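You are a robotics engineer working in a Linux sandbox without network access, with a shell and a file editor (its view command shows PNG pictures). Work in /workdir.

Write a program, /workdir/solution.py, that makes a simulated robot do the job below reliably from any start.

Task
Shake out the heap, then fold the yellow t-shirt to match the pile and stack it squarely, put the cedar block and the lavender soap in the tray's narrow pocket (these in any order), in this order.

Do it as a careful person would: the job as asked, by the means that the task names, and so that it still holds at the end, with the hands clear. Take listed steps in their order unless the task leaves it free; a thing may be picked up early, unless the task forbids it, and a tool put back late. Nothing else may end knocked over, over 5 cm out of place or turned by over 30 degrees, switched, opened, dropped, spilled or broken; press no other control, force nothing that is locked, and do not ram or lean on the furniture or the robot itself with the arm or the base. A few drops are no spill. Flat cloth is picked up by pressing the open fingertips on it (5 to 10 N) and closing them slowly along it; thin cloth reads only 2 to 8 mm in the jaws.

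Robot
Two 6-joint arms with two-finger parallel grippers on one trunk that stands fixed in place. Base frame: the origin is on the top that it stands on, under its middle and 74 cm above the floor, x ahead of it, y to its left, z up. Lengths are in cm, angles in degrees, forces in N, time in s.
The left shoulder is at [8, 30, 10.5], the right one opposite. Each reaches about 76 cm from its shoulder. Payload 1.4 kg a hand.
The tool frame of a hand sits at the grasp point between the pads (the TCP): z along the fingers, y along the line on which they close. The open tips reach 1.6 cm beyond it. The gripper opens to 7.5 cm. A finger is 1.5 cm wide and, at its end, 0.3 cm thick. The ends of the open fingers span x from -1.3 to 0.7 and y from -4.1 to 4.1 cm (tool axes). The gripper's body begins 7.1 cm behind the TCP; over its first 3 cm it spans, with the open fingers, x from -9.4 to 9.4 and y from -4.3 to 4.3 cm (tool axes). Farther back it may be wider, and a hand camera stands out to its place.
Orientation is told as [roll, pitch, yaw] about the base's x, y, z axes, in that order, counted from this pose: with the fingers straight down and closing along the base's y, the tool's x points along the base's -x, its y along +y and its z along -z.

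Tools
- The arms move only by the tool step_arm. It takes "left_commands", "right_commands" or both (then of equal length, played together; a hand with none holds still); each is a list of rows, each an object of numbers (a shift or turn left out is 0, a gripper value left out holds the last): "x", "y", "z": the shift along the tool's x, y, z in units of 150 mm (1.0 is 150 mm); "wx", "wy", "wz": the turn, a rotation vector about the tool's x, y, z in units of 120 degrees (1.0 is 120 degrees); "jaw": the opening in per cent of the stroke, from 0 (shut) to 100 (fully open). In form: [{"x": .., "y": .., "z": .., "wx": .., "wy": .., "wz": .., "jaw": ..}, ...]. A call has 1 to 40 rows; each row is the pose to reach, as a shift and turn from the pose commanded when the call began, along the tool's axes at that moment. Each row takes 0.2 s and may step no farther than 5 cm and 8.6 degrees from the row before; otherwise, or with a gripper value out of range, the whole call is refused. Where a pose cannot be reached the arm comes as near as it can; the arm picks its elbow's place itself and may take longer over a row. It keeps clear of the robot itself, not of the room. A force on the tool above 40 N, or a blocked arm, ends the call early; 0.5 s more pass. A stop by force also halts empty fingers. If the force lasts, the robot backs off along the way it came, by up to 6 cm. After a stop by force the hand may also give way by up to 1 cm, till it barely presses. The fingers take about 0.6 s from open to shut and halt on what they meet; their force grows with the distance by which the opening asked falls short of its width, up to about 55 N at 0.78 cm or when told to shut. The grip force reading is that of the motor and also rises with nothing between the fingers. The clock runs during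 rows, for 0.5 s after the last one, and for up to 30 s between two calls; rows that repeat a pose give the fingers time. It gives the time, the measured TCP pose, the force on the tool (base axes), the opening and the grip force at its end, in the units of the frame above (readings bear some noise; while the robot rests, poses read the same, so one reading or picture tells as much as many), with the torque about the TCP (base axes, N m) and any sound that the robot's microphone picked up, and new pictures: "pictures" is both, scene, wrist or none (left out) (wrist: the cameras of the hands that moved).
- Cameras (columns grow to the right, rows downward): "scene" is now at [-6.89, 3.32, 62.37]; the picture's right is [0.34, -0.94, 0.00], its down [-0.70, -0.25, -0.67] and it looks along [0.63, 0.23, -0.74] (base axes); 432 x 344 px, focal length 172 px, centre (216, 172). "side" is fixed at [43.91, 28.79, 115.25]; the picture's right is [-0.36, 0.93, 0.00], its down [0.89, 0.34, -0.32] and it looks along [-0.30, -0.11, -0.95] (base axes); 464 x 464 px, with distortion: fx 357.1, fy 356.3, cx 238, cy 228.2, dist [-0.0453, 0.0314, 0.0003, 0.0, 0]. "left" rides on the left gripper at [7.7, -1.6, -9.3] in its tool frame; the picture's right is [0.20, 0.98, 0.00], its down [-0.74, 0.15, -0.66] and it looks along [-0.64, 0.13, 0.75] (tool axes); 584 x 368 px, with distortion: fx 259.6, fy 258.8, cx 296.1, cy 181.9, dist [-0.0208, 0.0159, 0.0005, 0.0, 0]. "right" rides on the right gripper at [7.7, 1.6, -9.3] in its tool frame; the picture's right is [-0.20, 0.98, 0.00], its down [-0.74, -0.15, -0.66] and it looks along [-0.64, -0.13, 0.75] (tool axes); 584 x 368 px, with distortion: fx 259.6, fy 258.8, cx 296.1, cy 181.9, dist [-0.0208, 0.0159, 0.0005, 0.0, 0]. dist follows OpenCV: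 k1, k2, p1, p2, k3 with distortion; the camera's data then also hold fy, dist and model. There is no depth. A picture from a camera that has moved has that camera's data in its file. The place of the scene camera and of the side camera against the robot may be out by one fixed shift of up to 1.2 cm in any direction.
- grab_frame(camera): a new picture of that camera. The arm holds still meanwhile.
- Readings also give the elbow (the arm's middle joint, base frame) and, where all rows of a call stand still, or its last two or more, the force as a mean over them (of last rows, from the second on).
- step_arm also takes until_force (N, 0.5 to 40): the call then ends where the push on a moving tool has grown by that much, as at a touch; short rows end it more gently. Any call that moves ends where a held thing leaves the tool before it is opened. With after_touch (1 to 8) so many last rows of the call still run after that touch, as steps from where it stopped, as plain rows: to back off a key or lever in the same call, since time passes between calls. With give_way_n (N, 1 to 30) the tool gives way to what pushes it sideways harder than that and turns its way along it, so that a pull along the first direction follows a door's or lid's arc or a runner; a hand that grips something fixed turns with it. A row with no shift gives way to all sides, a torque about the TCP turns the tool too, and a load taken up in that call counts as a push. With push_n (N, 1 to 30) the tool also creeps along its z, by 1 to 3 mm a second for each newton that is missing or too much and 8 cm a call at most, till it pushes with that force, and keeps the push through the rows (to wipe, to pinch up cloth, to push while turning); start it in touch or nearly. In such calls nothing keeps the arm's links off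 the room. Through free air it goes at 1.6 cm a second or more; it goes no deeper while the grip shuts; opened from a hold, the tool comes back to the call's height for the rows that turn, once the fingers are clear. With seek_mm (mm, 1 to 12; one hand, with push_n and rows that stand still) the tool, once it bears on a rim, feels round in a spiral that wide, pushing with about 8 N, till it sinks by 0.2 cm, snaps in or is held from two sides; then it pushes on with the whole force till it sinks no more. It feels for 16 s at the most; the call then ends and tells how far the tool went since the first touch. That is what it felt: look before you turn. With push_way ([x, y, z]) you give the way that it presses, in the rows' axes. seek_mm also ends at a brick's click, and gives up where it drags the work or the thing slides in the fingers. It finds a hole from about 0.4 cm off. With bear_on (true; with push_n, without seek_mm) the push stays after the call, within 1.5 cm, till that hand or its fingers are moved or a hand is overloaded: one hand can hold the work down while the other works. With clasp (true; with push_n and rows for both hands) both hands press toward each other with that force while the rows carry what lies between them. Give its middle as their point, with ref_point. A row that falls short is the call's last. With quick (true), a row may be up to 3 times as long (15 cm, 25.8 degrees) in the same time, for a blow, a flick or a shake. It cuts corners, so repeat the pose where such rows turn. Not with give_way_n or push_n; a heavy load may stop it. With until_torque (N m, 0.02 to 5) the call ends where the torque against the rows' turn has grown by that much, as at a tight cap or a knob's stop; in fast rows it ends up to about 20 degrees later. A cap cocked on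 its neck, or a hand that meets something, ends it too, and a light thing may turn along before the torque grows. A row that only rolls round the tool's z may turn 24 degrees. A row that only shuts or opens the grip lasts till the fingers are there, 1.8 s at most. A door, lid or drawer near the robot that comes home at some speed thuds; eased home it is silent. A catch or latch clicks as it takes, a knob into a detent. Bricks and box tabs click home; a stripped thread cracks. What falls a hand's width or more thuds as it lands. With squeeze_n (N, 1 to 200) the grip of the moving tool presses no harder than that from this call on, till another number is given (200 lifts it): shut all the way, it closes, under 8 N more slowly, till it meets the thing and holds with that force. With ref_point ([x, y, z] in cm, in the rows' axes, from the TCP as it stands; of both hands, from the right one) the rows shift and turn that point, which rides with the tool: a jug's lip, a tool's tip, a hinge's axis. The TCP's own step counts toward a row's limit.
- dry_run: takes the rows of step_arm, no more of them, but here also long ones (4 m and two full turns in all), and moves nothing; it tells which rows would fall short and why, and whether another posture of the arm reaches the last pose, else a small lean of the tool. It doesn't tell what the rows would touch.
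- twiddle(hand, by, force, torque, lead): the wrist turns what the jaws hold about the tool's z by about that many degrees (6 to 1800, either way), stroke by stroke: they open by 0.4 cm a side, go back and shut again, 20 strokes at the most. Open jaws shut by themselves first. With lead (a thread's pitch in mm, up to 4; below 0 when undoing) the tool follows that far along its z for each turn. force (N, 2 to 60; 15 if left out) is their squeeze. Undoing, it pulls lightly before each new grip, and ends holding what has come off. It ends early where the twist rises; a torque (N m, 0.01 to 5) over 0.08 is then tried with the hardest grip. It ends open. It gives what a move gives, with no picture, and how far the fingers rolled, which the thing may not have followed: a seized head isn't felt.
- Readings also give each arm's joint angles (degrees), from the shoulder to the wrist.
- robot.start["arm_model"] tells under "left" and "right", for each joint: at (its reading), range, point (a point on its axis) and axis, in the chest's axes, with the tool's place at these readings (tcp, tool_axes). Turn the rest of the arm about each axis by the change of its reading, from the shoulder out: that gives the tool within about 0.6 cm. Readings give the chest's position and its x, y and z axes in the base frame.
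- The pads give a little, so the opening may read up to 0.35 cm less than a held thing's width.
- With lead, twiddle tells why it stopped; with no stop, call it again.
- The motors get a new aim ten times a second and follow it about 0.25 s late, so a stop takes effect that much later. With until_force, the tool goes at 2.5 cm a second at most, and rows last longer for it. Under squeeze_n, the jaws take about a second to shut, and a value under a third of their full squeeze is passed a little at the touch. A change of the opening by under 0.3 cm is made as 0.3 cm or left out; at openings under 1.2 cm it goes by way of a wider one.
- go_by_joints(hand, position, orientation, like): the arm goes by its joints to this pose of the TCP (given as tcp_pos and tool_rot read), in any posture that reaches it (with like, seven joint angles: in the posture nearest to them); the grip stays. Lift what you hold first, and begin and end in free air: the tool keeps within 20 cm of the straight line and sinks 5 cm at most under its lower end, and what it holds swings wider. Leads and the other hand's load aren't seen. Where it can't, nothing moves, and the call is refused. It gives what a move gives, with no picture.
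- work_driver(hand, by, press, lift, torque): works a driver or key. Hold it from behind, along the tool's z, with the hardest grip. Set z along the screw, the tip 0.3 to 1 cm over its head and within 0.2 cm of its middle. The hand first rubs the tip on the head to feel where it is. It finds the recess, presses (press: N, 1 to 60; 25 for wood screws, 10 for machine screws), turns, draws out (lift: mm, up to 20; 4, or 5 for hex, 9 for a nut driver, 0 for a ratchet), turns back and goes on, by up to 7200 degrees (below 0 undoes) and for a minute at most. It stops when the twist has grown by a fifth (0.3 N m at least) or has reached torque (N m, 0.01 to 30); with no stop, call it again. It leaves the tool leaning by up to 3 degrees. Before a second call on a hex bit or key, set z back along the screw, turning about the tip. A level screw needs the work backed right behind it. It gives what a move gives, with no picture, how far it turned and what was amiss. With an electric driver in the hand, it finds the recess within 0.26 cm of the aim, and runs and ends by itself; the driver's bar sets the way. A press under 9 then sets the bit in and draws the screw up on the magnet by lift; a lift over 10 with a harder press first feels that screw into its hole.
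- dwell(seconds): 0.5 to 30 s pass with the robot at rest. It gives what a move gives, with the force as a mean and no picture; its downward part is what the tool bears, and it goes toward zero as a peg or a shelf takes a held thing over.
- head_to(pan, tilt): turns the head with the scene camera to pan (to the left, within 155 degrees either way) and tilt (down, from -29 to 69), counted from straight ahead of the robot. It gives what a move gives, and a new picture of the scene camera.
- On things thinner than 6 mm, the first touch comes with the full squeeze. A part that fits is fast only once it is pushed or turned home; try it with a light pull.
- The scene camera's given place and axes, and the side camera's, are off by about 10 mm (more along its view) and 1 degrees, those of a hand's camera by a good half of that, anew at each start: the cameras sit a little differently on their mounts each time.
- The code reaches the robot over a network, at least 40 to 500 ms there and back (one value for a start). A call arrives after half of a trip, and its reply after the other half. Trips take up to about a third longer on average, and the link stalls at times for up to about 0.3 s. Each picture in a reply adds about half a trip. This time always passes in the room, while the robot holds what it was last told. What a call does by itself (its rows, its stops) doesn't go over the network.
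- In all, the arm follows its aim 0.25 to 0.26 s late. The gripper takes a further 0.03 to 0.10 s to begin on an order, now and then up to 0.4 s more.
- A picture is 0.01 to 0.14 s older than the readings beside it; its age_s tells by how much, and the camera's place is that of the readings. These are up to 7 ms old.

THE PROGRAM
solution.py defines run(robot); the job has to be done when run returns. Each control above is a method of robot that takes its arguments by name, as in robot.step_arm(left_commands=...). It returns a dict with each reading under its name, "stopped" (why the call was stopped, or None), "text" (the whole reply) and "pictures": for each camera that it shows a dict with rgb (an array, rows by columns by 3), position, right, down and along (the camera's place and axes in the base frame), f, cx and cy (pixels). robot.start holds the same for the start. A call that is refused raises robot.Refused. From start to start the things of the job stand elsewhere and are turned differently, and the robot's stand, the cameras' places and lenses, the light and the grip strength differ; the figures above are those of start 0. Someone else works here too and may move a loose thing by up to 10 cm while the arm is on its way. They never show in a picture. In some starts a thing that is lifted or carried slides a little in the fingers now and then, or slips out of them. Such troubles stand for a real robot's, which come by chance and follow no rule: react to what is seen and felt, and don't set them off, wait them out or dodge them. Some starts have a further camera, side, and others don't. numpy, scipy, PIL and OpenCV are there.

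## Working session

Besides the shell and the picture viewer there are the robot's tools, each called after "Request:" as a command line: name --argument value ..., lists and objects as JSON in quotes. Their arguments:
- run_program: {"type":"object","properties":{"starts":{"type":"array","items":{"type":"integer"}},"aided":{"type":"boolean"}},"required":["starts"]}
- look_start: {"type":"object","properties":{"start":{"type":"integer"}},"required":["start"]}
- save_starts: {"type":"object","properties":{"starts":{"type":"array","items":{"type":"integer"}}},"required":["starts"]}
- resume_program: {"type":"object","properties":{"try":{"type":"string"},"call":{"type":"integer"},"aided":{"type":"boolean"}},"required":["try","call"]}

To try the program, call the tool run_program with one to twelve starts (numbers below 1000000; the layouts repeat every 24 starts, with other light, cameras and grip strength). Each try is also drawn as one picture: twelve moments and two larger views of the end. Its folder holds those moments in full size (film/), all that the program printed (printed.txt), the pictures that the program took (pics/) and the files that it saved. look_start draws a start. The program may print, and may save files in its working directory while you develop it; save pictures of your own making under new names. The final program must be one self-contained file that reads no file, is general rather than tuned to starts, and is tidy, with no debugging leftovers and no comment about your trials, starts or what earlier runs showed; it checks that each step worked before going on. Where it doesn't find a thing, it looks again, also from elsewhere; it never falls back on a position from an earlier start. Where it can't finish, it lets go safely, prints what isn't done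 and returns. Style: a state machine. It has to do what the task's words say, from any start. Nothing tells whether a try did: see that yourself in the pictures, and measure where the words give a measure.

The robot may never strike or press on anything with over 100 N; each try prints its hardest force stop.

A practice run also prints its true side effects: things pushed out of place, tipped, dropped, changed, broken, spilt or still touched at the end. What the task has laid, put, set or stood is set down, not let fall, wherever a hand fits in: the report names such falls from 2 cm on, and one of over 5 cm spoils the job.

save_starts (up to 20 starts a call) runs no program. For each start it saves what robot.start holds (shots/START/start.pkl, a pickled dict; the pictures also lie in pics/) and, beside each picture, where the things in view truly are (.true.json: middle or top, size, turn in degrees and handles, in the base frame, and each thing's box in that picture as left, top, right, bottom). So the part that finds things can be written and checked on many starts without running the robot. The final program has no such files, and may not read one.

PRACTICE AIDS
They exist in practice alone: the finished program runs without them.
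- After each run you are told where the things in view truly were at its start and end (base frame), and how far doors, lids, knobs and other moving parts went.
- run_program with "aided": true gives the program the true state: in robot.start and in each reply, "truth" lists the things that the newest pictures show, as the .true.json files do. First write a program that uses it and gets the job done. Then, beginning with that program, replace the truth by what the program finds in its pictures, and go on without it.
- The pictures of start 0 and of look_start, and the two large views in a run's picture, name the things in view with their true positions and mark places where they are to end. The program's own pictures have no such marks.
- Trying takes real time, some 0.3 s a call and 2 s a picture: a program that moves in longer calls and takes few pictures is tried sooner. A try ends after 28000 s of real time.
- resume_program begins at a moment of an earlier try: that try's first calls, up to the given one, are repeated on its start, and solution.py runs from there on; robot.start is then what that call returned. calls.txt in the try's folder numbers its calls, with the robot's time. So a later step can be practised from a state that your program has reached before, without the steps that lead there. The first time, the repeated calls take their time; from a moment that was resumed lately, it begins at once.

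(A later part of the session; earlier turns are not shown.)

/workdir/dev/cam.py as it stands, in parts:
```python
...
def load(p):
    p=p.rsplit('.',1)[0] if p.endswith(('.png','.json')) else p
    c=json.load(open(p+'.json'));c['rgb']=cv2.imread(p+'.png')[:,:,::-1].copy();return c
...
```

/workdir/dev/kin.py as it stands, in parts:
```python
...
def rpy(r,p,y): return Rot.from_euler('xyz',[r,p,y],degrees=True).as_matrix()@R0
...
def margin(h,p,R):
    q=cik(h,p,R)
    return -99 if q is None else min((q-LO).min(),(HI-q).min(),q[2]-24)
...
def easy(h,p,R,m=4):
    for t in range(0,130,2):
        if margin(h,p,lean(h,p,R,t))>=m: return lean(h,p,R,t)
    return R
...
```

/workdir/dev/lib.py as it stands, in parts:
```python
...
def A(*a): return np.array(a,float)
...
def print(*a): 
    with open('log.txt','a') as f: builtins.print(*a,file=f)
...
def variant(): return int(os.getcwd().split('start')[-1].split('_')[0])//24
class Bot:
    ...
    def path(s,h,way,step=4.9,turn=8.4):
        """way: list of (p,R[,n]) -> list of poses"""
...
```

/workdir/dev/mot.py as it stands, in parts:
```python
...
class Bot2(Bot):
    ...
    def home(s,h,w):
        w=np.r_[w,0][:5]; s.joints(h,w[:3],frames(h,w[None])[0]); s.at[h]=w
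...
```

```bash
cd /workdir; cat solution.py; cat dev/mock.py; cat dev/orth.py
```

```text
import sys; sys.path.insert(0,'/workdir/dev')
from mot import *
def pinch(b,T,op=55,mode=0,z=0.7,pictures=None):
    """T: hand->(xy,yaw)"""
    b.go({h:[(*g,9,y),(*g,3.5,y)] for h,(g,y) in T.items()},jaw=op,note='over',quick=True,post=1)
    if mode==0:   # quick shut
        b.go({h:[(*g,2,y),(*g,z,y)] for h,(g,y) in T.items()},post=8,jaw=[op]*4+[0],note='shut',pictures=pictures)
    elif mode==1: # ramp in moving rows
        b.go({h:[(*g,2,y),(*g,z,y)] for h,(g,y) in T.items()},post=10,jaw=[op]*4+[op*.8,op*.6,op*.4,0],note='shut',pictures=pictures)
    else:         # ramp, ease off the press
        b.go({h:[(*g,2,y),(*g,z,y)] for h,(g,y) in T.items()},post=4,jaw=[op]*4+[op*.7,op*.4],note='press')
        b.go({h:[(*g,z+.4,y),(*g,z+.7,y)] for h,(g,y) in T.items()},jaw=0,post=2,note='shut',pictures=pictures)
def shake(b,hs,**k):
    D=[-12,-12,0,0,-12,-12,0,0]
    b.play({h:[(b.cmd[h][0]+A(0,0,e),b.cmd[h][1]) for e in D] for h in hs},quick=True,note='shake',**k)
PARK={'left':(22,42,18,0),'right':(22,-42,18,0)}
def release(b,hs,op=55,side=True):
    b.go({h:[b.at[h]+[0,0,3,0,0],b.at[h]+[0,0,8,0,0]] for h in hs},pre=4,jaw=op,note='open')
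    b.go({h:[PARK[h]] for h in hs},quick=True,post=1,note='park',pictures='scene')
    if side: b.grab('side')
def C(b): return np.array(b.shirt['own_corners'])[:,:2]
def mapping(robot,b):
    for yo in (-90,-45,0,45,90):
        print('yaw offset',yo)
        for x in (24,20,16,12,8,4):
            row=''
            for y in range(26,-27,-4):
                p=A(x,y,2);R=frames('left',A(x,y,2,radial('left',p)+yo,0)[None])[0];p0,R0=b.cmd['left']
                rows=[dict(zip(('x','y','z','wx','wy','wz'),map(float,np.r_[R0.T@(q-p0)/15,np.degrees(Rot.from_matrix(R0.T@R).as_rotvec())/120]))) for q in (A(26,y,8),p)]
                t=robot.dry_run(left_commands=rows)['text']; row+='.' if 'row 2' not in t else ('B' if 'body' in t.split('row 2',1)[1] else 'j' if 'joint' in t else '?')
            print(x,row)
@safe
def run(robot):
    k=variant(); mode=k%3
    b=Bot2(robot); c=np.array(b.shirt['centre'][:2]); K=C(b)
    b.home('right',PARK['right']); b.home('left',PARK['left']); b.head(0,56)
    if k==11: return mapping(robot,b)
    T={}
    for h,i in(('left',2),('right',3)):
        u=unit(c-K[i]); g=K[i]+u; T[h]=(g,fit_yaw(h,g,u))
    pinch(b,T,mode=mode)
    y0=4
    both=lambda x,z,d:{'left':(x,y0+d/2,z,-70),'right':(x,y0-d/2,z,70)}
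    W=[{h:b.at[h]+[0,0,10,0,0] for h in HANDS},both(55,30,42)]
    b.go({h:[w[h] for w in W] for h in HANDS},note='lift',jaw=0); shake(b,HANDS)
    W=[both(55,26,42),both(36,14,42),both(17,3,40)]
    b.go({h:[w[h] for w in W] for h in HANDS},note='lay')
    if k in (6,7,8):
        release(b,['right']); K=C(b); u=unit(K[0]-K[1]); v=unit(K[2]-K[1]); g=K[1]+u*1.3+v*.7
        pinch(b,{'right':(g,fit_yaw('right',g,v,40))},mode=mode)
    else:
        release(b,HANDS); K=C(b); u=unit(K[0]-K[1]); v=A(u[1],-u[0])
    if k in (9,10):
        g=K[1]+u*1.3+v*.7; g2=K[2]+u*1
        pinch(b,{'right':(g,fit_yaw('right',g,v,40)),'left':(g2,fit_yaw('left',g2,u))},mode=mode)
    if k<6:
        T={'left':K[1]+u*1.3+v*.7,'right':K[0]-u*1.3+v*.7}
        pinch(b,{h:(g,fit_yaw(h,g,v,-50)) for h,g in T.items()},mode=mode)
        b.go({'left':[b.at['left']+[0,0,10,0,0],(38,20,47,-70)],'right':[b.at['right']+[0,0,10,0,0],(38,-8.5,47,-70)]},note='lift',jaw=0); shake(b,HANDS,pictures='scene')
        b.go({'left':[(42,26,47,-60),(45.5,22,46,-70)],'right':[(24,3.5,47,0),(18,15,46,30)]},note='turn',pictures='scene')
        b.go({'left':[(45.5,22,41,-70),(45.6,-8,12,-90),(45.6,-17,2.6,-90)],'right':[(17.5,16,41,30),(17,-8,12,0),(17,-17,2.6,0)]},note='lay')
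    else:
        b.go({'left':[b.at['left']+[0,0,10,0,0],(56,21,32,-70)],'right':[b.at['right']+[0,0,10,0,0],(56,-13.5,32,70)]},note='lift',jaw=0); shake(b,HANDS,pictures='scene')
        b.go({'left':[(56,21,14,-70),(40,21,7,-70),(12,18,3,-70)],'right':[(56,-13.5,14,70),(44,-13.5,7,70),(19,-15.7,3,70)]},note='lay')
    release(b,HANDS)
    # side folds
    for side in (0,1):
        K=C(b); o=(K[0]+K[1])/2; u=unit(K[0]-K[1]); v=A(u[1],-u[0]); v*=np.sign(v@(np.array(b.shirt['centre'][:2])-o))
        if side==0: O,U,V=o,u*np.sign(u[0]),v; near=0 if K[0][0]<K[1][0] else 1
        i=near if side==0 else 1-near; sg=-1 if side==0 else 1
        if side==1: O=K[i]-U*15.6
        hem=K[i]; sl=K[3-i]; w=U*sg
        if k%2==0: G={'right':(hem-w*1.2+V*.7,V),'left':(sl-w*1.5-V*1.2,V)}
        else: G={'right':(hem-w*.7+V*1.5,w),'left':(sl-w*.9-V*1.5,w)}
        pinch(b,{h:(g,fit_yaw(h,g,d,{'left':20,'right':-20}[h]*(1 if k%2==0 else -1))) for h,(g,d) in G.items()},mode=mode,op=50,pictures='wrist' if side==0 else None)
        way={}
        for h,(g,d) in G.items():
            r=(g-O)@w-8.9; y=b.at[h][3]
            way[h]=[(*(g-w*r*(1-np.cos(a))),2.2+max(r,3)*.8*np.sin(a)+.9*a/np.pi,y) for a in np.linspace(0,np.pi,8)[1:]]
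        b.go(way,note='fold',jaw=0,pictures='scene'); release(b,HANDS,op=45)
"""Kinematics-only stand-in for the robot: python3 mock.py START [program]"""
import sys,pickle,json,glob,runpy,os,copy,numpy as np
sys.path.insert(0,'/workdir/dev')
from kin import *
class Refused(Exception): pass
class Mock:
    Refused=Refused
    def __init__(s,i):
        s.start=pickle.load(open(f'/workdir/shots/{i%24}/start.pkl','rb'))
        s.start['truth']=json.load(open(f'/workdir/shots/{i%24}/pics/000_side.true.json'))['things']
        s.st={k:v for k,v in s.start.items() if k not in('pictures','arm_model')};s.st['text']=''
        s.cmd={h:(np.array(s.st[h+'_tcp_pos']),rpy(*s.st[h+'_tool_rot'])) for h in ARM}
        s.q={h:ARM[h].q0.copy() for h in ARM}
    def reply(s,pics=()):
        for h in ARM:
            p,R,_,_=ARM[h].fk(s.q[h]);s.st[h+'_tcp_pos']=[round(float(x),2) for x in p];s.st[h+'_tool_rot']=[round(float(x),1) for x in torpy(R)]
            q=list(s.q[h]);s.st[h+'_joint angles']=q[:2]+[0]+q[2:]
        s.st['time_s']=round(s.st['time_s'],1)
        return dict(s.st,pictures={c:s.start['pictures'][c] for c in pics})
    def step_arm(s,left_commands=None,right_commands=None,pictures=None,quick=False,**k):
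        m=3 if quick else 1;moved=[]
        for h,rows in(('left',left_commands),('right',right_commands)):
            if not rows: continue
            moved.append(h);assert len(rows)<=40
            p0,R0=s.cmd[h];pp,Rp=p0,R0;worst=0
            for r in rows:
                p=p0+R0@np.array([r.get(a,0) for a in'xyz'])*15;R=R0@Rot.from_rotvec(np.radians([120*r.get(a,0) for a in('wx','wy','wz')])).as_matrix()
                if np.linalg.norm(p-pp)>5*m or np.degrees(Rot.from_matrix(Rp.T@R).magnitude())>8.6*m: raise Refused('row too long')
                s.q[h],e=ARM[h].ik(p,R,s.q[h]);pp,Rp=p,R
                if e>max(.3,worst): worst=e;w=(p,torpy(R),s.q[h])
                if 'jaw' in r: s.st[h+'_opening']=max(.5,r['jaw']*.075)
            if worst: print('MOCK: falls short',h,round(worst,1),*w,file=sys.stderr)
            s.cmd[h]=(pp,Rp);n=len(rows)
        s.st['time_s']+=n*.2+.7
        return s.reply({None:[],'none':[],'scene':['scene'],'wrist':moved,'both':['scene']+moved}[pictures])
    def go_by_joints(s,hand,position,orientation,like=None):
        q,e=ARM[hand].ik(np.array(position),rpy(*orientation),s.q[hand],200)
        if e>.1: raise Refused(f'no way {q} {e}')
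        s.q[hand]=q;s.cmd[hand]=(np.array(position),rpy(*orientation));s.st['time_s']+=1.5;return s.reply()
    def head_to(s,pan,tilt): s.st['time_s']+=1.2;return s.reply(['scene'])
    def grab_frame(s,camera): return s.reply([camera])
    def dwell(s,seconds): s.st['time_s']+=seconds;return s.reply()
if __name__=='__main__':
    i=int(sys.argv[1]);d=f'/tmp/mock_start{i}';os.makedirs(d,exist_ok=True);os.chdir(d)
    m=Mock(i);runpy.run_path(sys.argv[2] if len(sys.argv)>2 else '/workdir/solution.py')['run'](m);print('mock time',m.st['time_s'])
import sys,glob
from cam import *
# orth.py RUN cam lastN starts...
run,c,n=sys.argv[1],sys.argv[2],int(sys.argv[3]);L=[]
for s in sys.argv[4:]:
    F=sorted(glob.glob(f'/workdir/runs/{run}_start{s}/pics/*_{c}.png'))[1:][-n:]
    row=[]
    for f in F:
        a=ortho(load(f),xr=(2,58),yr=(-30,36),s=5,gridl=False);cv2.putText(a,f'{s} {f.split("/")[-1][:3]}',(3,14),0,.5,(0,255,255),1);row.append(a)
    L+=[np.zeros((280,330,3),np.uint8)]*(n-len(row))+row
cv2.imwrite('/workdir/out/a.png',grid(L,n))
```

```bash
cd /workdir/dev; python3 orth.py 009 side 4 157 181 205 229 253
```

```text
(no output)
```

View /workdir/out/a.png

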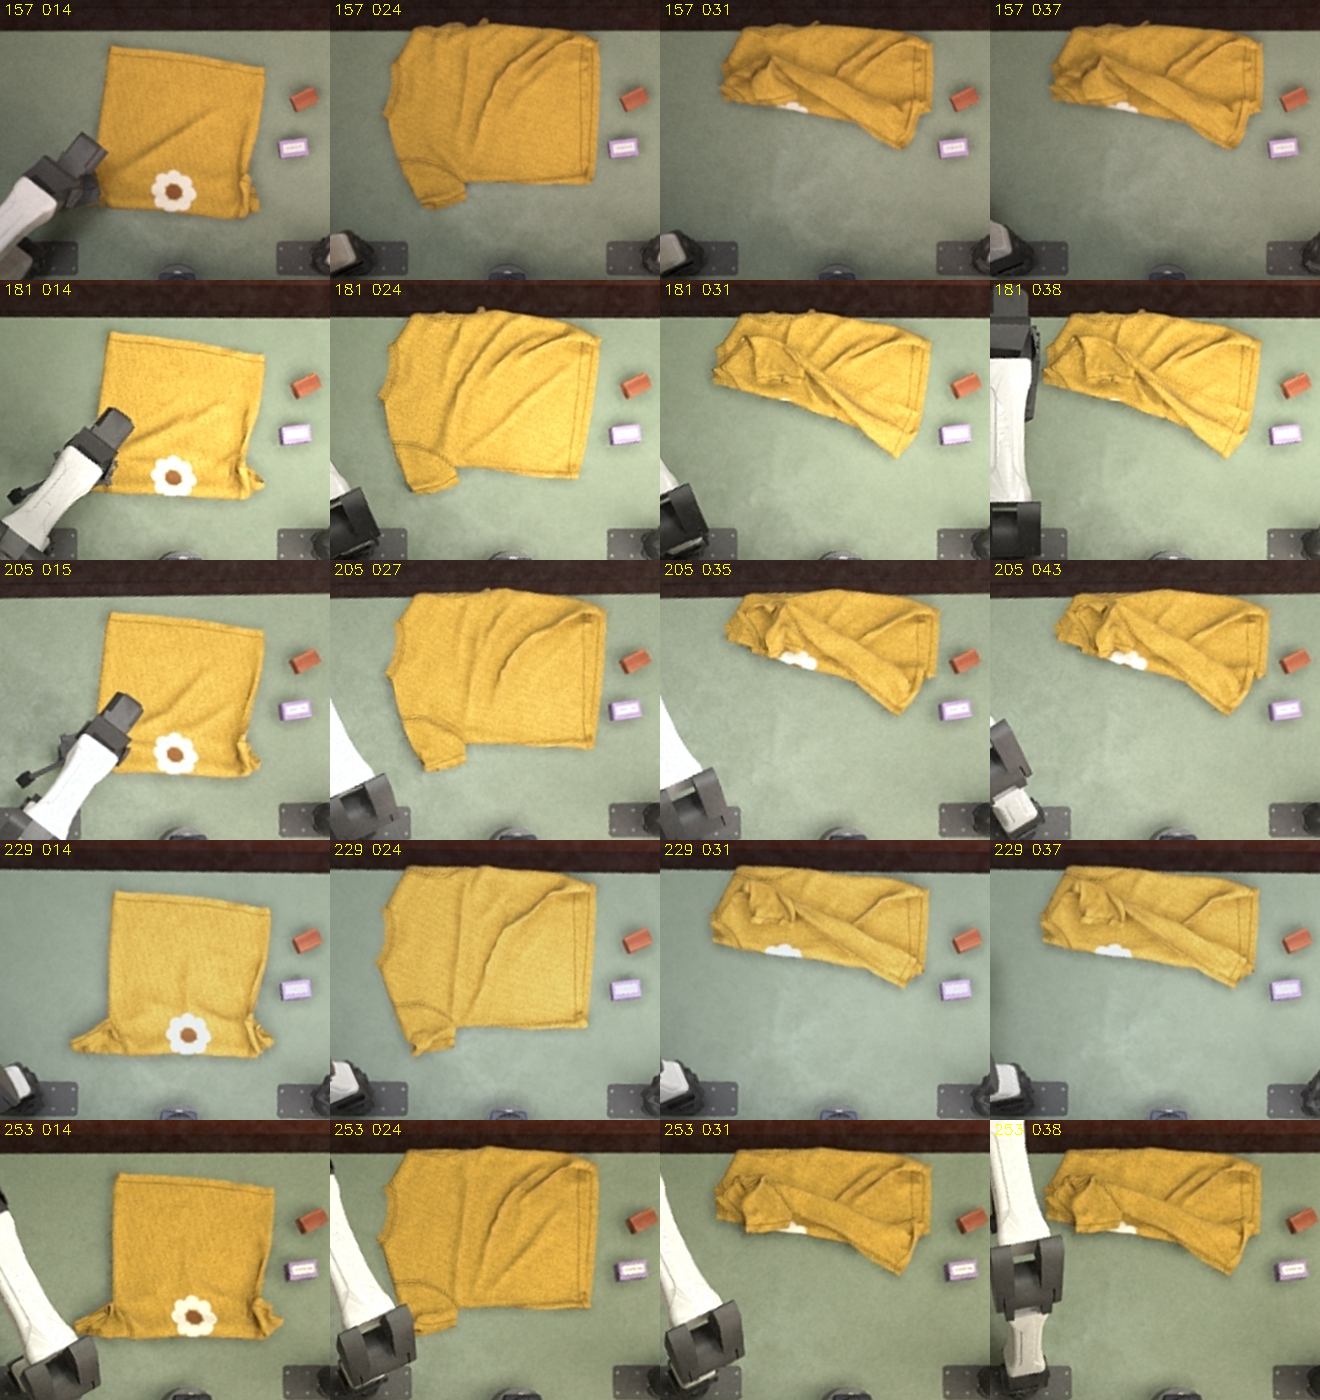

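```bash
cd /workdir
python3 - <<'E'
import json,glob,numpy as np
for i in range(24):
    T={}
    for f in glob.glob(f'shots/{i}/pics/*.true.json'):
        for t in json.load(open(f))['things']: T.setdefault(t['name'],[]).append(t)
    tr=[k for k in T if 'tray' in k][0]
    g=lambda k:np.round(T[k][0].get('centre',T[k][0].get('top')),0)[:2].astype(int).tolist()
    if i==0: print(list(T)); print(T['yellow t-shirt'][0]); print(T[tr][0]); print(T['folded t-shirt'][0])
    print(i,'tray',g(tr),'pile',g('folded t-shirt'),'heap',g('yellow t-shirt'),[ (k[:5],g(k)) for k in T if 'soap' in k or 'cedar' in k])
E
grep -h -m3 -A3 dry runs/009_start277/calls.txt | head; grep -m5 -B1 -A1 "would meet\|fell short\|falls short" runs/009_start37/log.txt | cut -c1-330
```

```text
['yellow t-shirt', 'cedar block', "tray's narrow pocket", 'lavender soap', 'folded t-shirt', 'drawer tray']
{'name': 'yellow t-shirt', 'centre': [27.8, 14.9, 3.2], 'corners': [[37.9, 9.8, 0.4], [23.0, 26.6, 0.8], [17.9, 19.2, 0.2], [35.0, 5.0, 0.4]], 'top_z': 11.1, 'own_corners': [[35.7, 15.4, 0.1], [28.5, 14.5, 0.1], [22.8, 24.7, 0.1], [33.3, 7.2, 0.1]], 'lies_open': 0.2, 'neck': [19.4, 17.1, 0.5], 'box': [181, 260, 256, 316]}
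{'name': "tray's narrow pocket", 'top': [16.3, 63.0, 0.4], 'size': [24.0, 5.4], 'yaw': 90.0}
{'name': 'folded t-shirt', 'centre': [33.9, 63.2, 3.6], 'size': [18.9, 22.9, 2.1], 'yaw': 91.0, 'tilt': 0, 'foot_top_z': [2.6, 4.7], 'box': [323, 320, 394, 409]}
0 tray [16, 63] pile [34, 63] heap [28, 15] [('cedar', [36, -17]), ('laven', [29, -14])]
1 tray [16, 63] pile [34, 63] heap [37, 12] [('cedar', [37, -18]), ('laven', [26, -17])]
2 tray [1, 63] pile [19, 63] heap [14, 5] [('cedar', [23, -14]), ('laven', [14, -19])]
3 tray [13, 63] pile [31, 64] heap [37, 10] [('cedar', [39, -18]), ('laven', [29, -16])]
4 tray [10, 58] pile [28, 58] heap [24, 1] [('cedar', [32, -18]), ('laven', [24, -24])]
5 tray [11, 58] pile [28, 59] heap [22, 1] [('cedar', [34, -22]), ('laven', [22, -20])]
6 tray [8, 59] pile [26, 59] heap [15, 3] [('cedar', [26, -19]), ('laven', [18, -24])]
7 tray [11, 58] pile [29, 58] heap [20, 4] [('cedar', [34, -22]), ('laven', [21, -22])]
8 tray [13, 53] pile [31, 53] heap [35, 0] [('cedar', [37, -24]), ('laven', [29, -26])]
9 tray [16, 63] pile [34, 63] heap [34, 8] [('cedar', [40, -13]), ('laven', [27, -13])]
10 tray [11, 58] pile [29, 58] heap [21, 1] [('cedar', [33, -19]), ('laven', [21, -22])]
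11 tray [16, 54] pile [34, 54] heap [35, -3] [('cedar', [37, -24]), ('laven', [30, -27])]
12 tray [16, 44] pile [33, 44] heap [29, -11] [('cedar', [40, -33]), ('laven', [28, -36])]
13 tray [16, 53] pile [34, 53] heap [30, 0] [('cedar', [38, -26]), ('laven', [28, -23])]
14 tray [12, 54] pile [30, 54] heap [31, 0] [('cedar', [36, -26]), ('laven', [27, -27])]
15 tray [10, 58] pile [28, 58] heap [23, 6] [('cedar', [33, -22]), ('laven', [21, -23])]
16 tray [8, 60] pile [26, 59] heap [22, 1] [('cedar', [31, -21]), ('laven', [23, -23])]
17 tray [13, 64] pile [31, 64] heap [26, 13] [('cedar', [37, -17]), ('laven', [29, -15])]
18 tray [11, 58] pile [29, 59] heap [20, 3] [('cedar', [32, -20]), ('laven', [22, -22])]
19 tray [1, 63] pile [19, 63] heap [19, 9] [('cedar', [23, -16]), ('laven', [15, -18])]
20 tray [11, 58] pile [29, 58] heap [17, 7] [('cedar', [35, -18]), ('laven', [22, -20])]
21 tray [11, 58] pile [29, 58] heap [18, 3] [('cedar', [34, -22]), ('laven', [24, -23])]
22 tray [12, 64] pile [29, 64] heap [30, 9] [('cedar', [32, -19]), ('laven', [24, -17])]
23 tray [12, 58] pile [30, 59] heap [21, 2] [('cedar', [33, -22]), ('laven', [24, -24])]
4 3.8 s dry_run
5 3.9 s dry_run
6 4.0 s dry_run
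7 4.0 s dry_run
8 4.1 s dry_run
9 4.2 s dry_run
      r [17.41, -17.5, 9.44] [0.0, -0.5, 90.2] F [0.3, -1.3, 0.3] o 3.79 0.0 cmd [ 17.5 -17.7   3.5]
      > left hand out of reach, approached as far as the arm can: row 6 (row 6: the arm would meet the other arm; short by 0.5 cm and 1.0 degrees)
[22] step_arm shut t=55.7 real=504 
--
      r [17.44, -17.44, 7.33] [0.0, -0.5, 90.4] F [0.1, 0.8, 0.6] o 3.79 0.0 cmd [ 17.5 -17.7   0.7]
      > left hand out of reach, approached as far as the arm can: row 2 (row 2: the arm would meet the other arm; short by 1.0 cm and 0.0 degrees)
      > right hand out of reach, approached as far as the arm can: row 2 (row 2: the arm would meet the other arm; short by 0.6 cm and 0.0 degrees)
      shirt [[16.8, -19.2, 0.5], [44.9, -18.7, 1.7], [50.3, 14.0, 0.2], [19.1, 9.7, 0.9]] neck [33.1, 17.3, 0.4] open 0.8 top 4.0
--
      r [17.6, -17.69, 9.71] [0.6, 0.3, 90.8] F [-0.6, 0.4, -1.2] o 0.0 44.6 cmd [ 26.4 -17.5   3.1]
      > right hand out of reach, approached as far as the arm can: row 2 (row 2: the arm would meet the other arm; short by 1.9 cm and 0.0 degrees)
      shirt [[16.8, -19.2, 0.5], [44.9, -18.7, 1.7], [50.3, 14.0, 0.2], [19.1, 9.7, 0.9]] neck [33.1, 17.3, 0.4] open 0.8 top 4.0
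--
      r [13.37, -14.2, 15.62] [2.9, 2.1, 106.7] F [1.4, 0.9, 1.3] o 3.7 0.0 cmd [ 44.2 -17.2   3.5]
      > left hand out of reach, approached as far as the arm can: row 1 (row 1: the arm would meet the other arm; short by 6.0 cm and 13.0 degrees)
[28] step_arm shut t=64.0 real=519 
```

```bash
cd /workdir; cp solution.py dev/exp009.py; cat > solution.py <<'E'
import sys; sys.path.insert(0,'/workdir/dev')
from mot import *
import re
def rowsof(b,h,L):
    p0,R0=b.cmd[h]
    return [dict(zip(('x','y','z','wx','wy','wz'),map(float,np.r_[R0.T@(p-p0)/15,np.degrees(Rot.from_matrix(R0.T@R).as_rotvec())/120]))) for p,R in L]
def Ry(a): return Rot.from_euler('y',a,degrees=True).as_matrix()
def Rx(a): return Rot.from_euler('x',a,degrees=True).as_matrix()
@safe
def run(robot):
    k=variant(); b=Bot2(robot)
    b.home('right',(22,-42,18,0)); b.home('left',(30,15,10,-30))
    if k<8:
        yaw=(0,-30,-60,-90,-120,-150,30,-180)[k]
        for lean in (0,15,30,45):
            out=[]
            for y in (4,8,12,16,20,24):
                R=Ry(lean)@rpy(0,0,yaw)
                xs=np.arange(26,-1,-1.)
                L=[(A(28,y,6),rpy(0,0,(yaw-30)/2))]+[(A(x,y,2),R) for x in xs]
                t=robot.dry_run(left_commands=rowsof(b,'left',L))['text']
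                if k==0 and lean==0 and y==20: print(t)
                bad=sorted(set(int(n) for n in re.findall(r'row (\d+)',t))-{1})
                kin=[x for x in xs if margin('left',A(x,y,2),R)>=0]
                out.append(f"y{y}:{xs[bad[0]-2]+1 if bad else 0:.0f}{'B' if 'body' in t else ''}({max(kin,default=0):.0f}-{min(kin,default=0):.0f})")
                with open('raw.txt','a') as f: f.write(f'{yaw} {lean} {y} '+t+'\n')
            print('yaw',yaw,'lean',lean,*out)
E
```

```text
(no output)
```

Request:
run_program --starts '[13,37,61,85]'

```text
start 13: the program ran to its end; ended at 5 s after 26 calls; force stops 0; side effects: none; picture: runs/010_start13/film.png
truly, at the start (base frame, cm): yellow t-shirt middle [30.5, -0.4, 3.2], its own corners (two of the hem, then the upper outer ends) [[37.9, 2.6, 0.1], [31.3, -0.5, 0.1], [22.6, 7.4, 0.1], [38.2, -5.9, 0.1]], the middle of its top edge [21.9, -1.0, 0.5], 21% lying open; cedar block middle [37.9, -25.5, 1.0], turned 116.0 degrees; tray's narrow pocket top [16.3, 53.0, 0.4], turned 90.0 degrees; lavender soap middle [28.1, -23.2, 1.0], turned 97.0 degrees; folded t-shirt middle [33.9, 53.2, 3.6], turned 91.0 degrees; folded t-shirt middle [33.1, 53.1, 1.5], turned 89.0 degrees; drawer tray middle [30.5, 53.0, 1.3], turned 90.0 degrees
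truly, at the end (base frame, cm): yellow t-shirt middle [30.5, -0.4, 3.2], its own corners (two of the hem, then the upper outer ends) [[37.9, 2.6, 0.1], [31.3, -0.5, 0.1], [22.6, 7.4, 0.1], [38.2, -5.9, 0.1]], the middle of its top edge [21.9, -1.0, 0.5], 21% lying open; cedar block middle [37.9, -25.5, 1.0], turned 116.0 degrees; tray's narrow pocket top [16.3, 53.0, 0.4], turned 90.0 degrees; lavender soap middle [28.1, -23.2, 1.0], turned 97.0 degrees; folded t-shirt middle [33.9, 53.2, 3.6], turned 91.0 degrees; folded t-shirt middle [33.1, 53.1, 1.5], turned 89.0 degrees; drawer tray middle [30.5, 53.0, 1.3], turned 90.0 degrees

start 37: the program ran to its end; ended at 5 s after 26 calls; force stops 0; side effects: none; picture: runs/010_start37/film.png
truly, at the start (base frame, cm): yellow t-shirt middle [30.5, -0.4, 3.2], its own corners (two of the hem, then the upper outer ends) [[37.9, 2.6, 0.1], [31.3, -0.5, 0.1], [22.6, 7.4, 0.1], [38.2, -5.9, 0.1]], the middle of its top edge [21.9, -1.0, 0.5], 21% lying open; cedar block middle [37.9, -25.5, 1.0], turned 116.0 degrees; tray's narrow pocket top [16.3, 53.0, 0.4], turned 90.0 degrees; lavender soap middle [28.1, -23.2, 1.0], turned 97.0 degrees; folded t-shirt middle [33.9, 53.2, 3.6], turned 91.0 degrees; folded t-shirt middle [33.1, 53.1, 1.5], turned 89.0 degrees; drawer tray middle [30.5, 53.0, 1.3], turned 90.0 degrees
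truly, at the end (base frame, cm): yellow t-shirt middle [30.5, -0.4, 3.2], its own corners (two of the hem, then the upper outer ends) [[37.9, 2.6, 0.1], [31.3, -0.5, 0.1], [22.6, 7.4, 0.1], [38.2, -5.9, 0.1]], the middle of its top edge [21.9, -1.0, 0.5], 21% lying open; cedar block middle [37.9, -25.5, 1.0], turned 116.0 degrees; tray's narrow pocket top [16.3, 53.0, 0.4], turned 90.0 degrees; lavender soap middle [28.1, -23.2, 1.0], turned 97.0 degrees; folded t-shirt middle [33.9, 53.2, 3.6], turned 91.0 degrees; folded t-shirt middle [33.1, 53.1, 1.5], turned 89.0 degrees; drawer tray middle [30.5, 53.0, 1.3], turned 90.0 degrees

start 61: the program ran to its end; ended at 12 s after 26 calls; force stops 0; side effects: none; picture: runs/010_start61/film.png
truly, at the start (base frame, cm): yellow t-shirt middle [30.5, -0.4, 3.2], its own corners (two of the hem, then the upper outer ends) [[37.9, 2.6, 0.1], [31.3, -0.5, 0.1], [22.6, 7.4, 0.1], [38.2, -5.9, 0.1]], the middle of its top edge [21.9, -1.0, 0.5], 21% lying open; cedar block middle [37.9, -25.5, 1.0], turned 116.0 degrees; tray's narrow pocket top [16.3, 53.0, 0.4], turned 90.0 degrees; lavender soap middle [28.1, -23.2, 1.0], turned 97.0 degrees; folded t-shirt middle [33.9, 53.2, 3.6], turned 91.0 degrees; folded t-shirt middle [33.1, 53.1, 1.5], turned 89.0 degrees; drawer tray middle [30.5, 53.0, 1.3], turned 90.0 degrees
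truly, at the end (base frame, cm): yellow t-shirt middle [30.5, -0.4, 3.2], its own corners (two of the hem, then the upper outer ends) [[37.9, 2.6, 0.1], [31.3, -0.5, 0.1], [22.6, 7.4, 0.1], [38.2, -5.9, 0.1]], the middle of its top edge [21.9, -1.0, 0.5], 21% lying open; cedar block middle [37.9, -25.5, 1.0], turned 116.0 degrees; tray's narrow pocket top [16.3, 53.0, 0.4], turned 90.0 degrees; lavender soap middle [28.1, -23.2, 1.0], turned 97.0 degrees; folded t-shirt middle [33.9, 53.2, 3.6], turned 91.0 degrees; folded t-shirt middle [33.1, 53.1, 1.5], turned 89.0 degrees; drawer tray middle [30.5, 53.0, 1.3], turned 90.0 degrees

start 85: the program ran to its end; ended at 13 s after 26 calls; force stops 0; side effects: none; picture: runs/010_start85/film.png
truly, at the start (base frame, cm): yellow t-shirt middle [30.5, -0.4, 3.2], its own corners (two of the hem, then the upper outer ends) [[37.9, 2.6, 0.1], [31.3, -0.5, 0.1], [22.6, 7.4, 0.1], [38.2, -5.9, 0.1]], the middle of its top edge [21.9, -1.0, 0.5], 21% lying open; cedar block middle [37.9, -25.5, 1.0], turned 116.0 degrees; tray's narrow pocket top [16.3, 53.0, 0.4], turned 90.0 degrees; lavender soap middle [28.1, -23.2, 1.0], turned 97.0 degrees; folded t-shirt middle [33.9, 53.2, 3.6], turned 91.0 degrees; folded t-shirt middle [33.1, 53.1, 1.5], turned 89.0 degrees; drawer tray middle [30.5, 53.0, 1.3], turned 90.0 degrees
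truly, at the end (base frame, cm): yellow t-shirt middle [30.5, -0.4, 3.2], its own corners (two of the hem, then the upper outer ends) [[37.9, 2.6, 0.1], [31.3, -0.5, 0.1], [22.6, 7.4, 0.1], [38.2, -5.9, 0.1]], the middle of its top edge [21.9, -1.0, 0.5], 21% lying open; cedar block middle [37.9, -25.5, 1.0], turned 116.0 degrees; tray's narrow pocket top [16.3, 53.0, 0.4], turned 90.0 degrees; lavender soap middle [28.1, -23.2, 1.0], turned 97.0 degrees; folded t-shirt middle [33.9, 53.2, 3.6], turned 91.0 degrees; folded t-shirt middle [33.1, 53.1, 1.5], turned 89.0 degrees; drawer tray middle [30.5, 53.0, 1.3], turned 90.0 degrees
```

Request:
run_program --starts '[109,133,157,181]'

```text
start 109: the program ran to its end; ended at 5 s after 26 calls; force stops 0; side effects: none; picture: runs/011_start109/film.png
truly, at the start (base frame, cm): yellow t-shirt middle [30.5, -0.4, 3.2], its own corners (two of the hem, then the upper outer ends) [[37.9, 2.6, 0.1], [31.3, -0.5, 0.1], [22.6, 7.4, 0.1], [38.2, -5.9, 0.1]], the middle of its top edge [21.9, -1.0, 0.5], 21% lying open; cedar block middle [37.9, -25.5, 1.0], turned 116.0 degrees; tray's narrow pocket top [16.3, 53.0, 0.4], turned 90.0 degrees; lavender soap middle [28.1, -23.2, 1.0], turned 97.0 degrees; folded t-shirt middle [33.9, 53.2, 3.6], turned 91.0 degrees; folded t-shirt middle [33.1, 53.1, 1.5], turned 89.0 degrees; drawer tray middle [30.5, 53.0, 1.3], turned 90.0 degrees
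truly, at the end (base frame, cm): yellow t-shirt middle [30.5, -0.4, 3.2], its own corners (two of the hem, then the upper outer ends) [[37.9, 2.6, 0.1], [31.3, -0.5, 0.1], [22.6, 7.4, 0.1], [38.2, -5.9, 0.1]], the middle of its top edge [21.9, -1.0, 0.5], 21% lying open; cedar block middle [37.9, -25.5, 1.0], turned 116.0 degrees; tray's narrow pocket top [16.3, 53.0, 0.4], turned 90.0 degrees; lavender soap middle [28.1, -23.2, 1.0], turned 97.0 degrees; folded t-shirt middle [33.9, 53.2, 3.6], turned 91.0 degrees; folded t-shirt middle [33.1, 53.1, 1.5], turned 89.0 degrees; drawer tray middle [30.5, 53.0, 1.3], turned 90.0 degrees

start 133: the program ran to its end; ended at 5 s after 26 calls; force stops 0; side effects: none; picture: runs/011_start133/film.png
truly, at the start (base frame, cm): yellow t-shirt middle [30.5, -0.4, 3.2], its own corners (two of the hem, then the upper outer ends) [[37.9, 2.6, 0.1], [31.3, -0.5, 0.1], [22.6, 7.4, 0.1], [38.2, -5.9, 0.1]], the middle of its top edge [21.9, -1.0, 0.5], 21% lying open; cedar block middle [37.9, -25.5, 1.0], turned 116.0 degrees; tray's narrow pocket top [16.3, 53.0, 0.4], turned 90.0 degrees; lavender soap middle [28.1, -23.2, 1.0], turned 97.0 degrees; folded t-shirt middle [33.9, 53.2, 3.6], turned 91.0 degrees; folded t-shirt middle [33.1, 53.1, 1.5], turned 89.0 degrees; drawer tray middle [30.5, 53.0, 1.3], turned 90.0 degrees
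truly, at the end (base frame, cm): yellow t-shirt middle [30.5, -0.4, 3.2], its own corners (two of the hem, then the upper outer ends) [[37.9, 2.6, 0.1], [31.3, -0.5, 0.1], [22.6, 7.4, 0.1], [38.2, -5.9, 0.1]], the middle of its top edge [21.9, -1.0, 0.5], 21% lying open; cedar block middle [37.9, -25.5, 1.0], turned 116.0 degrees; tray's narrow pocket top [16.3, 53.0, 0.4], turned 90.0 degrees; lavender soap middle [28.1, -23.2, 1.0], turned 97.0 degrees; folded t-shirt middle [33.9, 53.2, 3.6], turned 91.0 degrees; folded t-shirt middle [33.1, 53.1, 1.5], turned 89.0 degrees; drawer tray middle [30.5, 53.0, 1.3], turned 90.0 degrees

start 157: the program ran to its end; ended at 5 s after 26 calls; force stops 0; side effects: none; picture: runs/011_start157/film.png
truly, at the start (base frame, cm): yellow t-shirt middle [30.5, -0.4, 3.2], its own corners (two of the hem, then the upper outer ends) [[37.9, 2.6, 0.1], [31.3, -0.5, 0.1], [22.6, 7.4, 0.1], [38.2, -5.9, 0.1]], the middle of its top edge [21.9, -1.0, 0.5], 21% lying open; cedar block middle [37.9, -25.5, 1.0], turned 116.0 degrees; tray's narrow pocket top [16.3, 53.0, 0.4], turned 90.0 degrees; lavender soap middle [28.1, -23.2, 1.0], turned 97.0 degrees; folded t-shirt middle [33.9, 53.2, 3.6], turned 91.0 degrees; folded t-shirt middle [33.1, 53.1, 1.5], turned 89.0 degrees; drawer tray middle [30.5, 53.0, 1.3], turned 90.0 degrees
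truly, at the end (base frame, cm): yellow t-shirt middle [30.5, -0.4, 3.2], its own corners (two of the hem, then the upper outer ends) [[37.9, 2.6, 0.1], [31.3, -0.5, 0.1], [22.6, 7.4, 0.1], [38.2, -5.9, 0.1]], the middle of its top edge [21.9, -1.0, 0.5], 21% lying open; cedar block middle [37.9, -25.5, 1.0], turned 116.0 degrees; tray's narrow pocket top [16.3, 53.0, 0.4], turned 90.0 degrees; lavender soap middle [28.1, -23.2, 1.0], turned 97.0 degrees; folded t-shirt middle [33.9, 53.2, 3.6], turned 91.0 degrees; folded t-shirt middle [33.1, 53.1, 1.5], turned 89.0 degrees; drawer tray middle [30.5, 53.0, 1.3], turned 90.0 degrees

start 181: the program ran to its end; ended at 10 s after 26 calls; force stops 0; side effects: none; picture: runs/011_start181/film.png
truly, at the start (base frame, cm): yellow t-shirt middle [30.5, -0.4, 3.2], its own corners (two of the hem, then the upper outer ends) [[37.9, 2.6, 0.1], [31.3, -0.5, 0.1], [22.6, 7.4, 0.1], [38.2, -5.9, 0.1]], the middle of its top edge [21.9, -1.0, 0.5], 21% lying open; cedar block middle [37.9, -25.5, 1.0], turned 116.0 degrees; tray's narrow pocket top [16.3, 53.0, 0.4], turned 90.0 degrees; lavender soap middle [28.1, -23.2, 1.0], turned 97.0 degrees; folded t-shirt middle [33.9, 53.2, 3.6], turned 91.0 degrees; folded t-shirt middle [33.1, 53.1, 1.5], turned 89.0 degrees; drawer tray middle [30.5, 53.0, 1.3], turned 90.0 degrees
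truly, at the end (base frame, cm): yellow t-shirt middle [30.5, -0.4, 3.2], its own corners (two of the hem, then the upper outer ends) [[37.9, 2.6, 0.1], [31.3, -0.5, 0.1], [22.6, 7.4, 0.1], [38.2, -5.9, 0.1]], the middle of its top edge [21.9, -1.0, 0.5], 21% lying open; cedar block middle [37.9, -25.5, 1.0], turned 116.0 degrees; tray's narrow pocket top [16.3, 53.0, 0.4], turned 90.0 degrees; lavender soap middle [28.1, -23.2, 1.0], turned 97.0 degrees; folded t-shirt middle [33.9, 53.2, 3.6], turned 91.0 degrees; folded t-shirt middle [33.1, 53.1, 1.5], turned 89.0 degrees; drawer tray middle [30.5, 53.0, 1.3], turned 90.0 degrees
```

```bash
cd /workdir; ls -ld --time-style=full-iso runs/01*/calls.txt runs/01*/log.txt; cat runs/01*/log.txt | grep -v '^\[\|^   ' | cut -c1-600
```

```text
-rw-r--r-- 1 agent agent 443 1970-01-01 00:00:00.000000000 +0000 runs/010_start13/calls.txt
-rw-r--r-- 1 agent agent 835 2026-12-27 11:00:44.419491899 +0000 runs/010_start13/log.txt
-rw-r--r-- 1 agent agent 443 1970-01-01 00:00:00.000000000 +0000 runs/010_start37/calls.txt
-rw-r--r-- 1 agent agent 626 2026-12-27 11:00:44.915052574 +0000 runs/010_start37/log.txt
-rw-r--r-- 1 agent agent 449 1970-01-01 00:00:00.000000000 +0000 runs/010_start61/calls.txt
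-rw-r--r-- 1 agent agent 637 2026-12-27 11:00:55.264074434 +0000 runs/010_start61/log.txt
-rw-r--r-- 1 agent agent 450 1970-01-01 00:00:00.000000000 +0000 runs/010_start85/calls.txt
-rw-r--r-- 1 agent agent 637 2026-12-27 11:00:57.011052030 +0000 runs/010_start85/log.txt
-rw-r--r-- 1 agent agent 443 1970-01-01 00:00:00.000000000 +0000 runs/011_start109/calls.txt
-rw-r--r-- 1 agent agent 641 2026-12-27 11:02:01.745252925 +0000 runs/011_start109/log.txt
-rw-r--r-- 1 agent agent 443 1970-01-01 00:00:00.000000000 +0000 runs/011_start133/calls.txt
-rw-r--r-- 1 agent agent 632 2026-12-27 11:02:02.079049108 +0000 runs/011_start133/log.txt
-rw-r--r-- 1 agent agent 443 1970-01-01 00:00:00.000000000 +0000 runs/011_start157/calls.txt
-rw-r--r-- 1 agent agent 631 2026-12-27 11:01:59.148981670 +0000 runs/011_start157/log.txt
-rw-r--r-- 1 agent agent 444 1970-01-01 00:00:00.000000000 +0000 runs/011_start181/calls.txt
-rw-r--r-- 1 agent agent 617 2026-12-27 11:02:08.991048798 +0000 runs/011_start181/log.txt
left hand would fall short: row 17, 18, 19, 20, 21, 22, 23, 24, 25, 26, 27, 28 (row 17: the arm would meet the robot's body; short by 1.1 cm and 0.0 degrees; no clear posture reaches the last pose from here)
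yaw 0 lean 0 y4:10B(26-0) y8:5B(26-0) y12:0(26-0) y16:11B(26-0) y20:12B(26-0) y24:13B(26-0)
yaw 0 lean 15 y4:6B(26-0) y8:5B(26-0) y12:0(26-0) y16:10B(26-0) y20:11B(26-0) y24:12B(26-0)
yaw 0 lean 30 y4:6B(26-0) y8:4B(26-0) y12:0(26-0) y16:10B(26-0) y20:11B(26-0) y24:10B(26-0)
yaw 0 lean 45 y4:27(22-0) y8:27(23-0) y12:27(24-0) y16:10B(25-0) y20:10B(26-0) y24:10B(26-0)
yaw -30 lean 0 y4:9B(26-0) y8:7B(26-0) y12:0(26-0) y16:8B(26-0) y20:9B(26-0) y24:22B(26-0)
yaw -30 lean 15 y4:8B(26-0) y8:6B(26-0) y12:0(26-0) y16:8B(26-0) y20:9B(26-0) y24:19B(26-0)
yaw -30 lean 30 y4:8B(26-0) y8:5B(26-0) y12:0(26-0) y16:7B(26-0) y20:8B(26-0) y24:16B(26-0)
yaw -30 lean 45 y4:27(21-0) y8:27(22-0) y12:27(24-0) y16:6B(25-0) y20:7B(26-0) y24:13B(26-0)
yaw -60 lean 0 y4:10B(26-0) y8:8B(26-0) y12:4B(26-0) y16:15B(26-0) y20:19B(26-0) y24:20B(26-0)
yaw -60 lean 15 y4:9B(26-0) y8:7B(26-0) y12:3B(26-0) y16:12B(26-0) y20:16B(26-0) y24:17B(26-0)
yaw -60 lean 30 y4:9B(26-0) y8:6B(26-0) y12:2B(26-0) y16:10B(26-0) y20:13B(26-0) y24:14B(26-0)
yaw -60 lean 45 y4:27(20-0) y8:27(22-0) y12:27(23-0) y16:8B(24-0) y20:11B(25-0) y24:15B(26-0)
yaw -90 lean 0 y4:11B(26-0) y8:10B(26-0) y12:8B(26-0) y16:14B(26-0) y20:16B(26-0) y24:16B(26-0)
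yaw -90 lean 15 y4:10B(26-0) y8:8B(26-0) y12:7B(26-0) y16:11B(26-0) y20:14B(26-0) y24:15B(26-0)
yaw -90 lean 30 y4:9B(26-0) y8:6B(26-0) y12:4B(26-0) y16:8B(26-0) y20:14B(26-0) y24:15B(26-0)
yaw -90 lean 45 y4:27(20-0) y8:27(22-0) y12:27(23-0) y16:27(24-0) y20:14B(25-0) y24:15B(25-0)
yaw -120 lean 0 y4:14B(26-0) y8:12B(26-0) y12:5B(26-0) y16:13B(26-0) y20:16B(26-0) y24:18B(26-0)
yaw -120 lean 15 y4:11B(26-0) y8:9B(26-0) y12:3B(26-0) y16:12B(26-0) y20:15B(26-0) y24:16B(26-0)
yaw -120 lean 30 y4:8B(26-0) y8:4B(26-0) y12:1B(26-0) y16:11B(26-0) y20:14B(26-0) y24:15B(26-0)
yaw -120 lean 45 y4:27(20-0) y8:27(22-0) y12:27(23-0) y16:27(23-0) y20:27(24-0) y24:27(24-0)
yaw -150 lean 0 y4:13B(26-0) y8:10B(26-0) y12:8B(26-0) y16:14B(26-0) y20:18B(26-0) y24:27(22-0)
yaw -150 lean 15 y4:9B(26-0) y8:8B(26-0) y12:6B(26-0) y16:13B(26-0) y20:26(24-0) y24:27(18-0)
yaw -150 lean 30 y4:6B(26-0) y8:6B(26-0) y12:4B(26-0) y16:26(23-0) y20:27(17-0) y24:27(12-0)
yaw -150 lean 45 y4:27(21-0) y8:27(22-0) y12:27(19-0) y16:27(15-0) y20:27(10-0) y24:27(6-0)
yaw 30 lean 0 y4:8B(26-4) y8:8B(26-3) y12:7B(26-3) y16:13B(26-3) y20:15B(26-3) y24:16B(26-3)
yaw 30 lean 15 y4:5B(26-0) y8:5B(26-0) y12:7B(26-0) y16:12B(26-0) y20:13B(26-0) y24:15B(26-0)
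yaw 30 lean 30 y4:4B(26-0) y8:2B(26-0) y12:6B(26-0) y16:11B(26-0) y20:13B(26-0) y24:13B(26-0)
yaw 30 lean 45 y4:27(23-0) y8:27(24-0) y12:5B(25-0) y16:11B(26-0) y20:13B(26-0) y24:13B(26-0)
yaw -180 lean 0 y4:27(24-0) y8:27(22-0) y12:27(19-0) y16:27(17-0) y20:27(15-0) y24:27(13-0)
yaw -180 lean 15 y4:27(19-0) y8:27(17-0) y12:27(15-0) y16:27(13-0) y20:27(11-0) y24:27(9-0)
yaw -180 lean 30 y4:27(13-0) y8:27(11-0) y12:27(9-0) y16:27(7-0) y20:27(6-0) y24:27(4-0)
yaw -180 lean 45 y4:27(7-0) y8:27(5-0) y12:27(4-0) y16:27(2-0) y20:27(1-0) y24:27(0-0)
```

```bash
cd /workdir
cat > solution.py <<'E'
import sys; sys.path.insert(0,'/workdir/dev')
from mot import *
import re
def rowsof(b,h,L):
    p0,R0=b.cmd[h]
    return [dict(zip(('x','y','z','wx','wy','wz'),map(float,np.r_[R0.T@(p-p0)/15,np.degrees(Rot.from_matrix(R0.T@R).as_rotvec())/120]))) for p,R in L]
def Ry(a): return Rot.from_euler('y',a,degrees=True).as_matrix()
def Rx(a): return Rot.from_euler('x',a,degrees=True).as_matrix()
@safe
def run(robot):
    k=variant(); b=Bot2(robot)
    near,far=(('right','left'),('left','right'))[k%2]
    b.home('right',(28,-12,10,30)); b.home('left',(28,22,10,-30))
    sg={'left':-1,'right':1}
    tilt=(0,25)[k//2]
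    for yn in (0,45,90,135):
        out=[]
        for yf in (0,45,90,135):
            xs=np.arange(24,9,-2.)
            def pose(h,x,y,yaw):
                R=Rx(tilt)@rpy(0,0,yaw*sg[h]); return (A(x,y,2.5),easy(h,A(x,y,2.5),R))
            L={near:[pose(near,22,20 if near=='left' else 0,yn)]+[pose(near,x,20,yn) for x in xs],far:[pose(far,42,20 if far=='left' else 0,yf)]+[pose(far,x+15,20,yf) for x in xs]}
            t=robot.dry_run(**{h+'_commands':rowsof(b,h,v) for h,v in L.items()})['text']
            bad=set(int(n) for m in re.findall(r'fall short: row ([\d, ]+)',t) for n in re.findall(r'\d+',m))
            out.append(f"f{yf}:"+''.join('x' if i+2 in bad else '.' for i in range(len(xs)))+('B' if 'body' in t else '')+('O' if 'other arm' in t else '')+('J' if 'joint' in t else ''))
            with open('raw.txt','a') as f: f.write(f'{yn} {yf} '+t+'\n')
        print('near',near,'tilt',tilt,'yaw',yn,*out)
E
```

```text
(no output)
```

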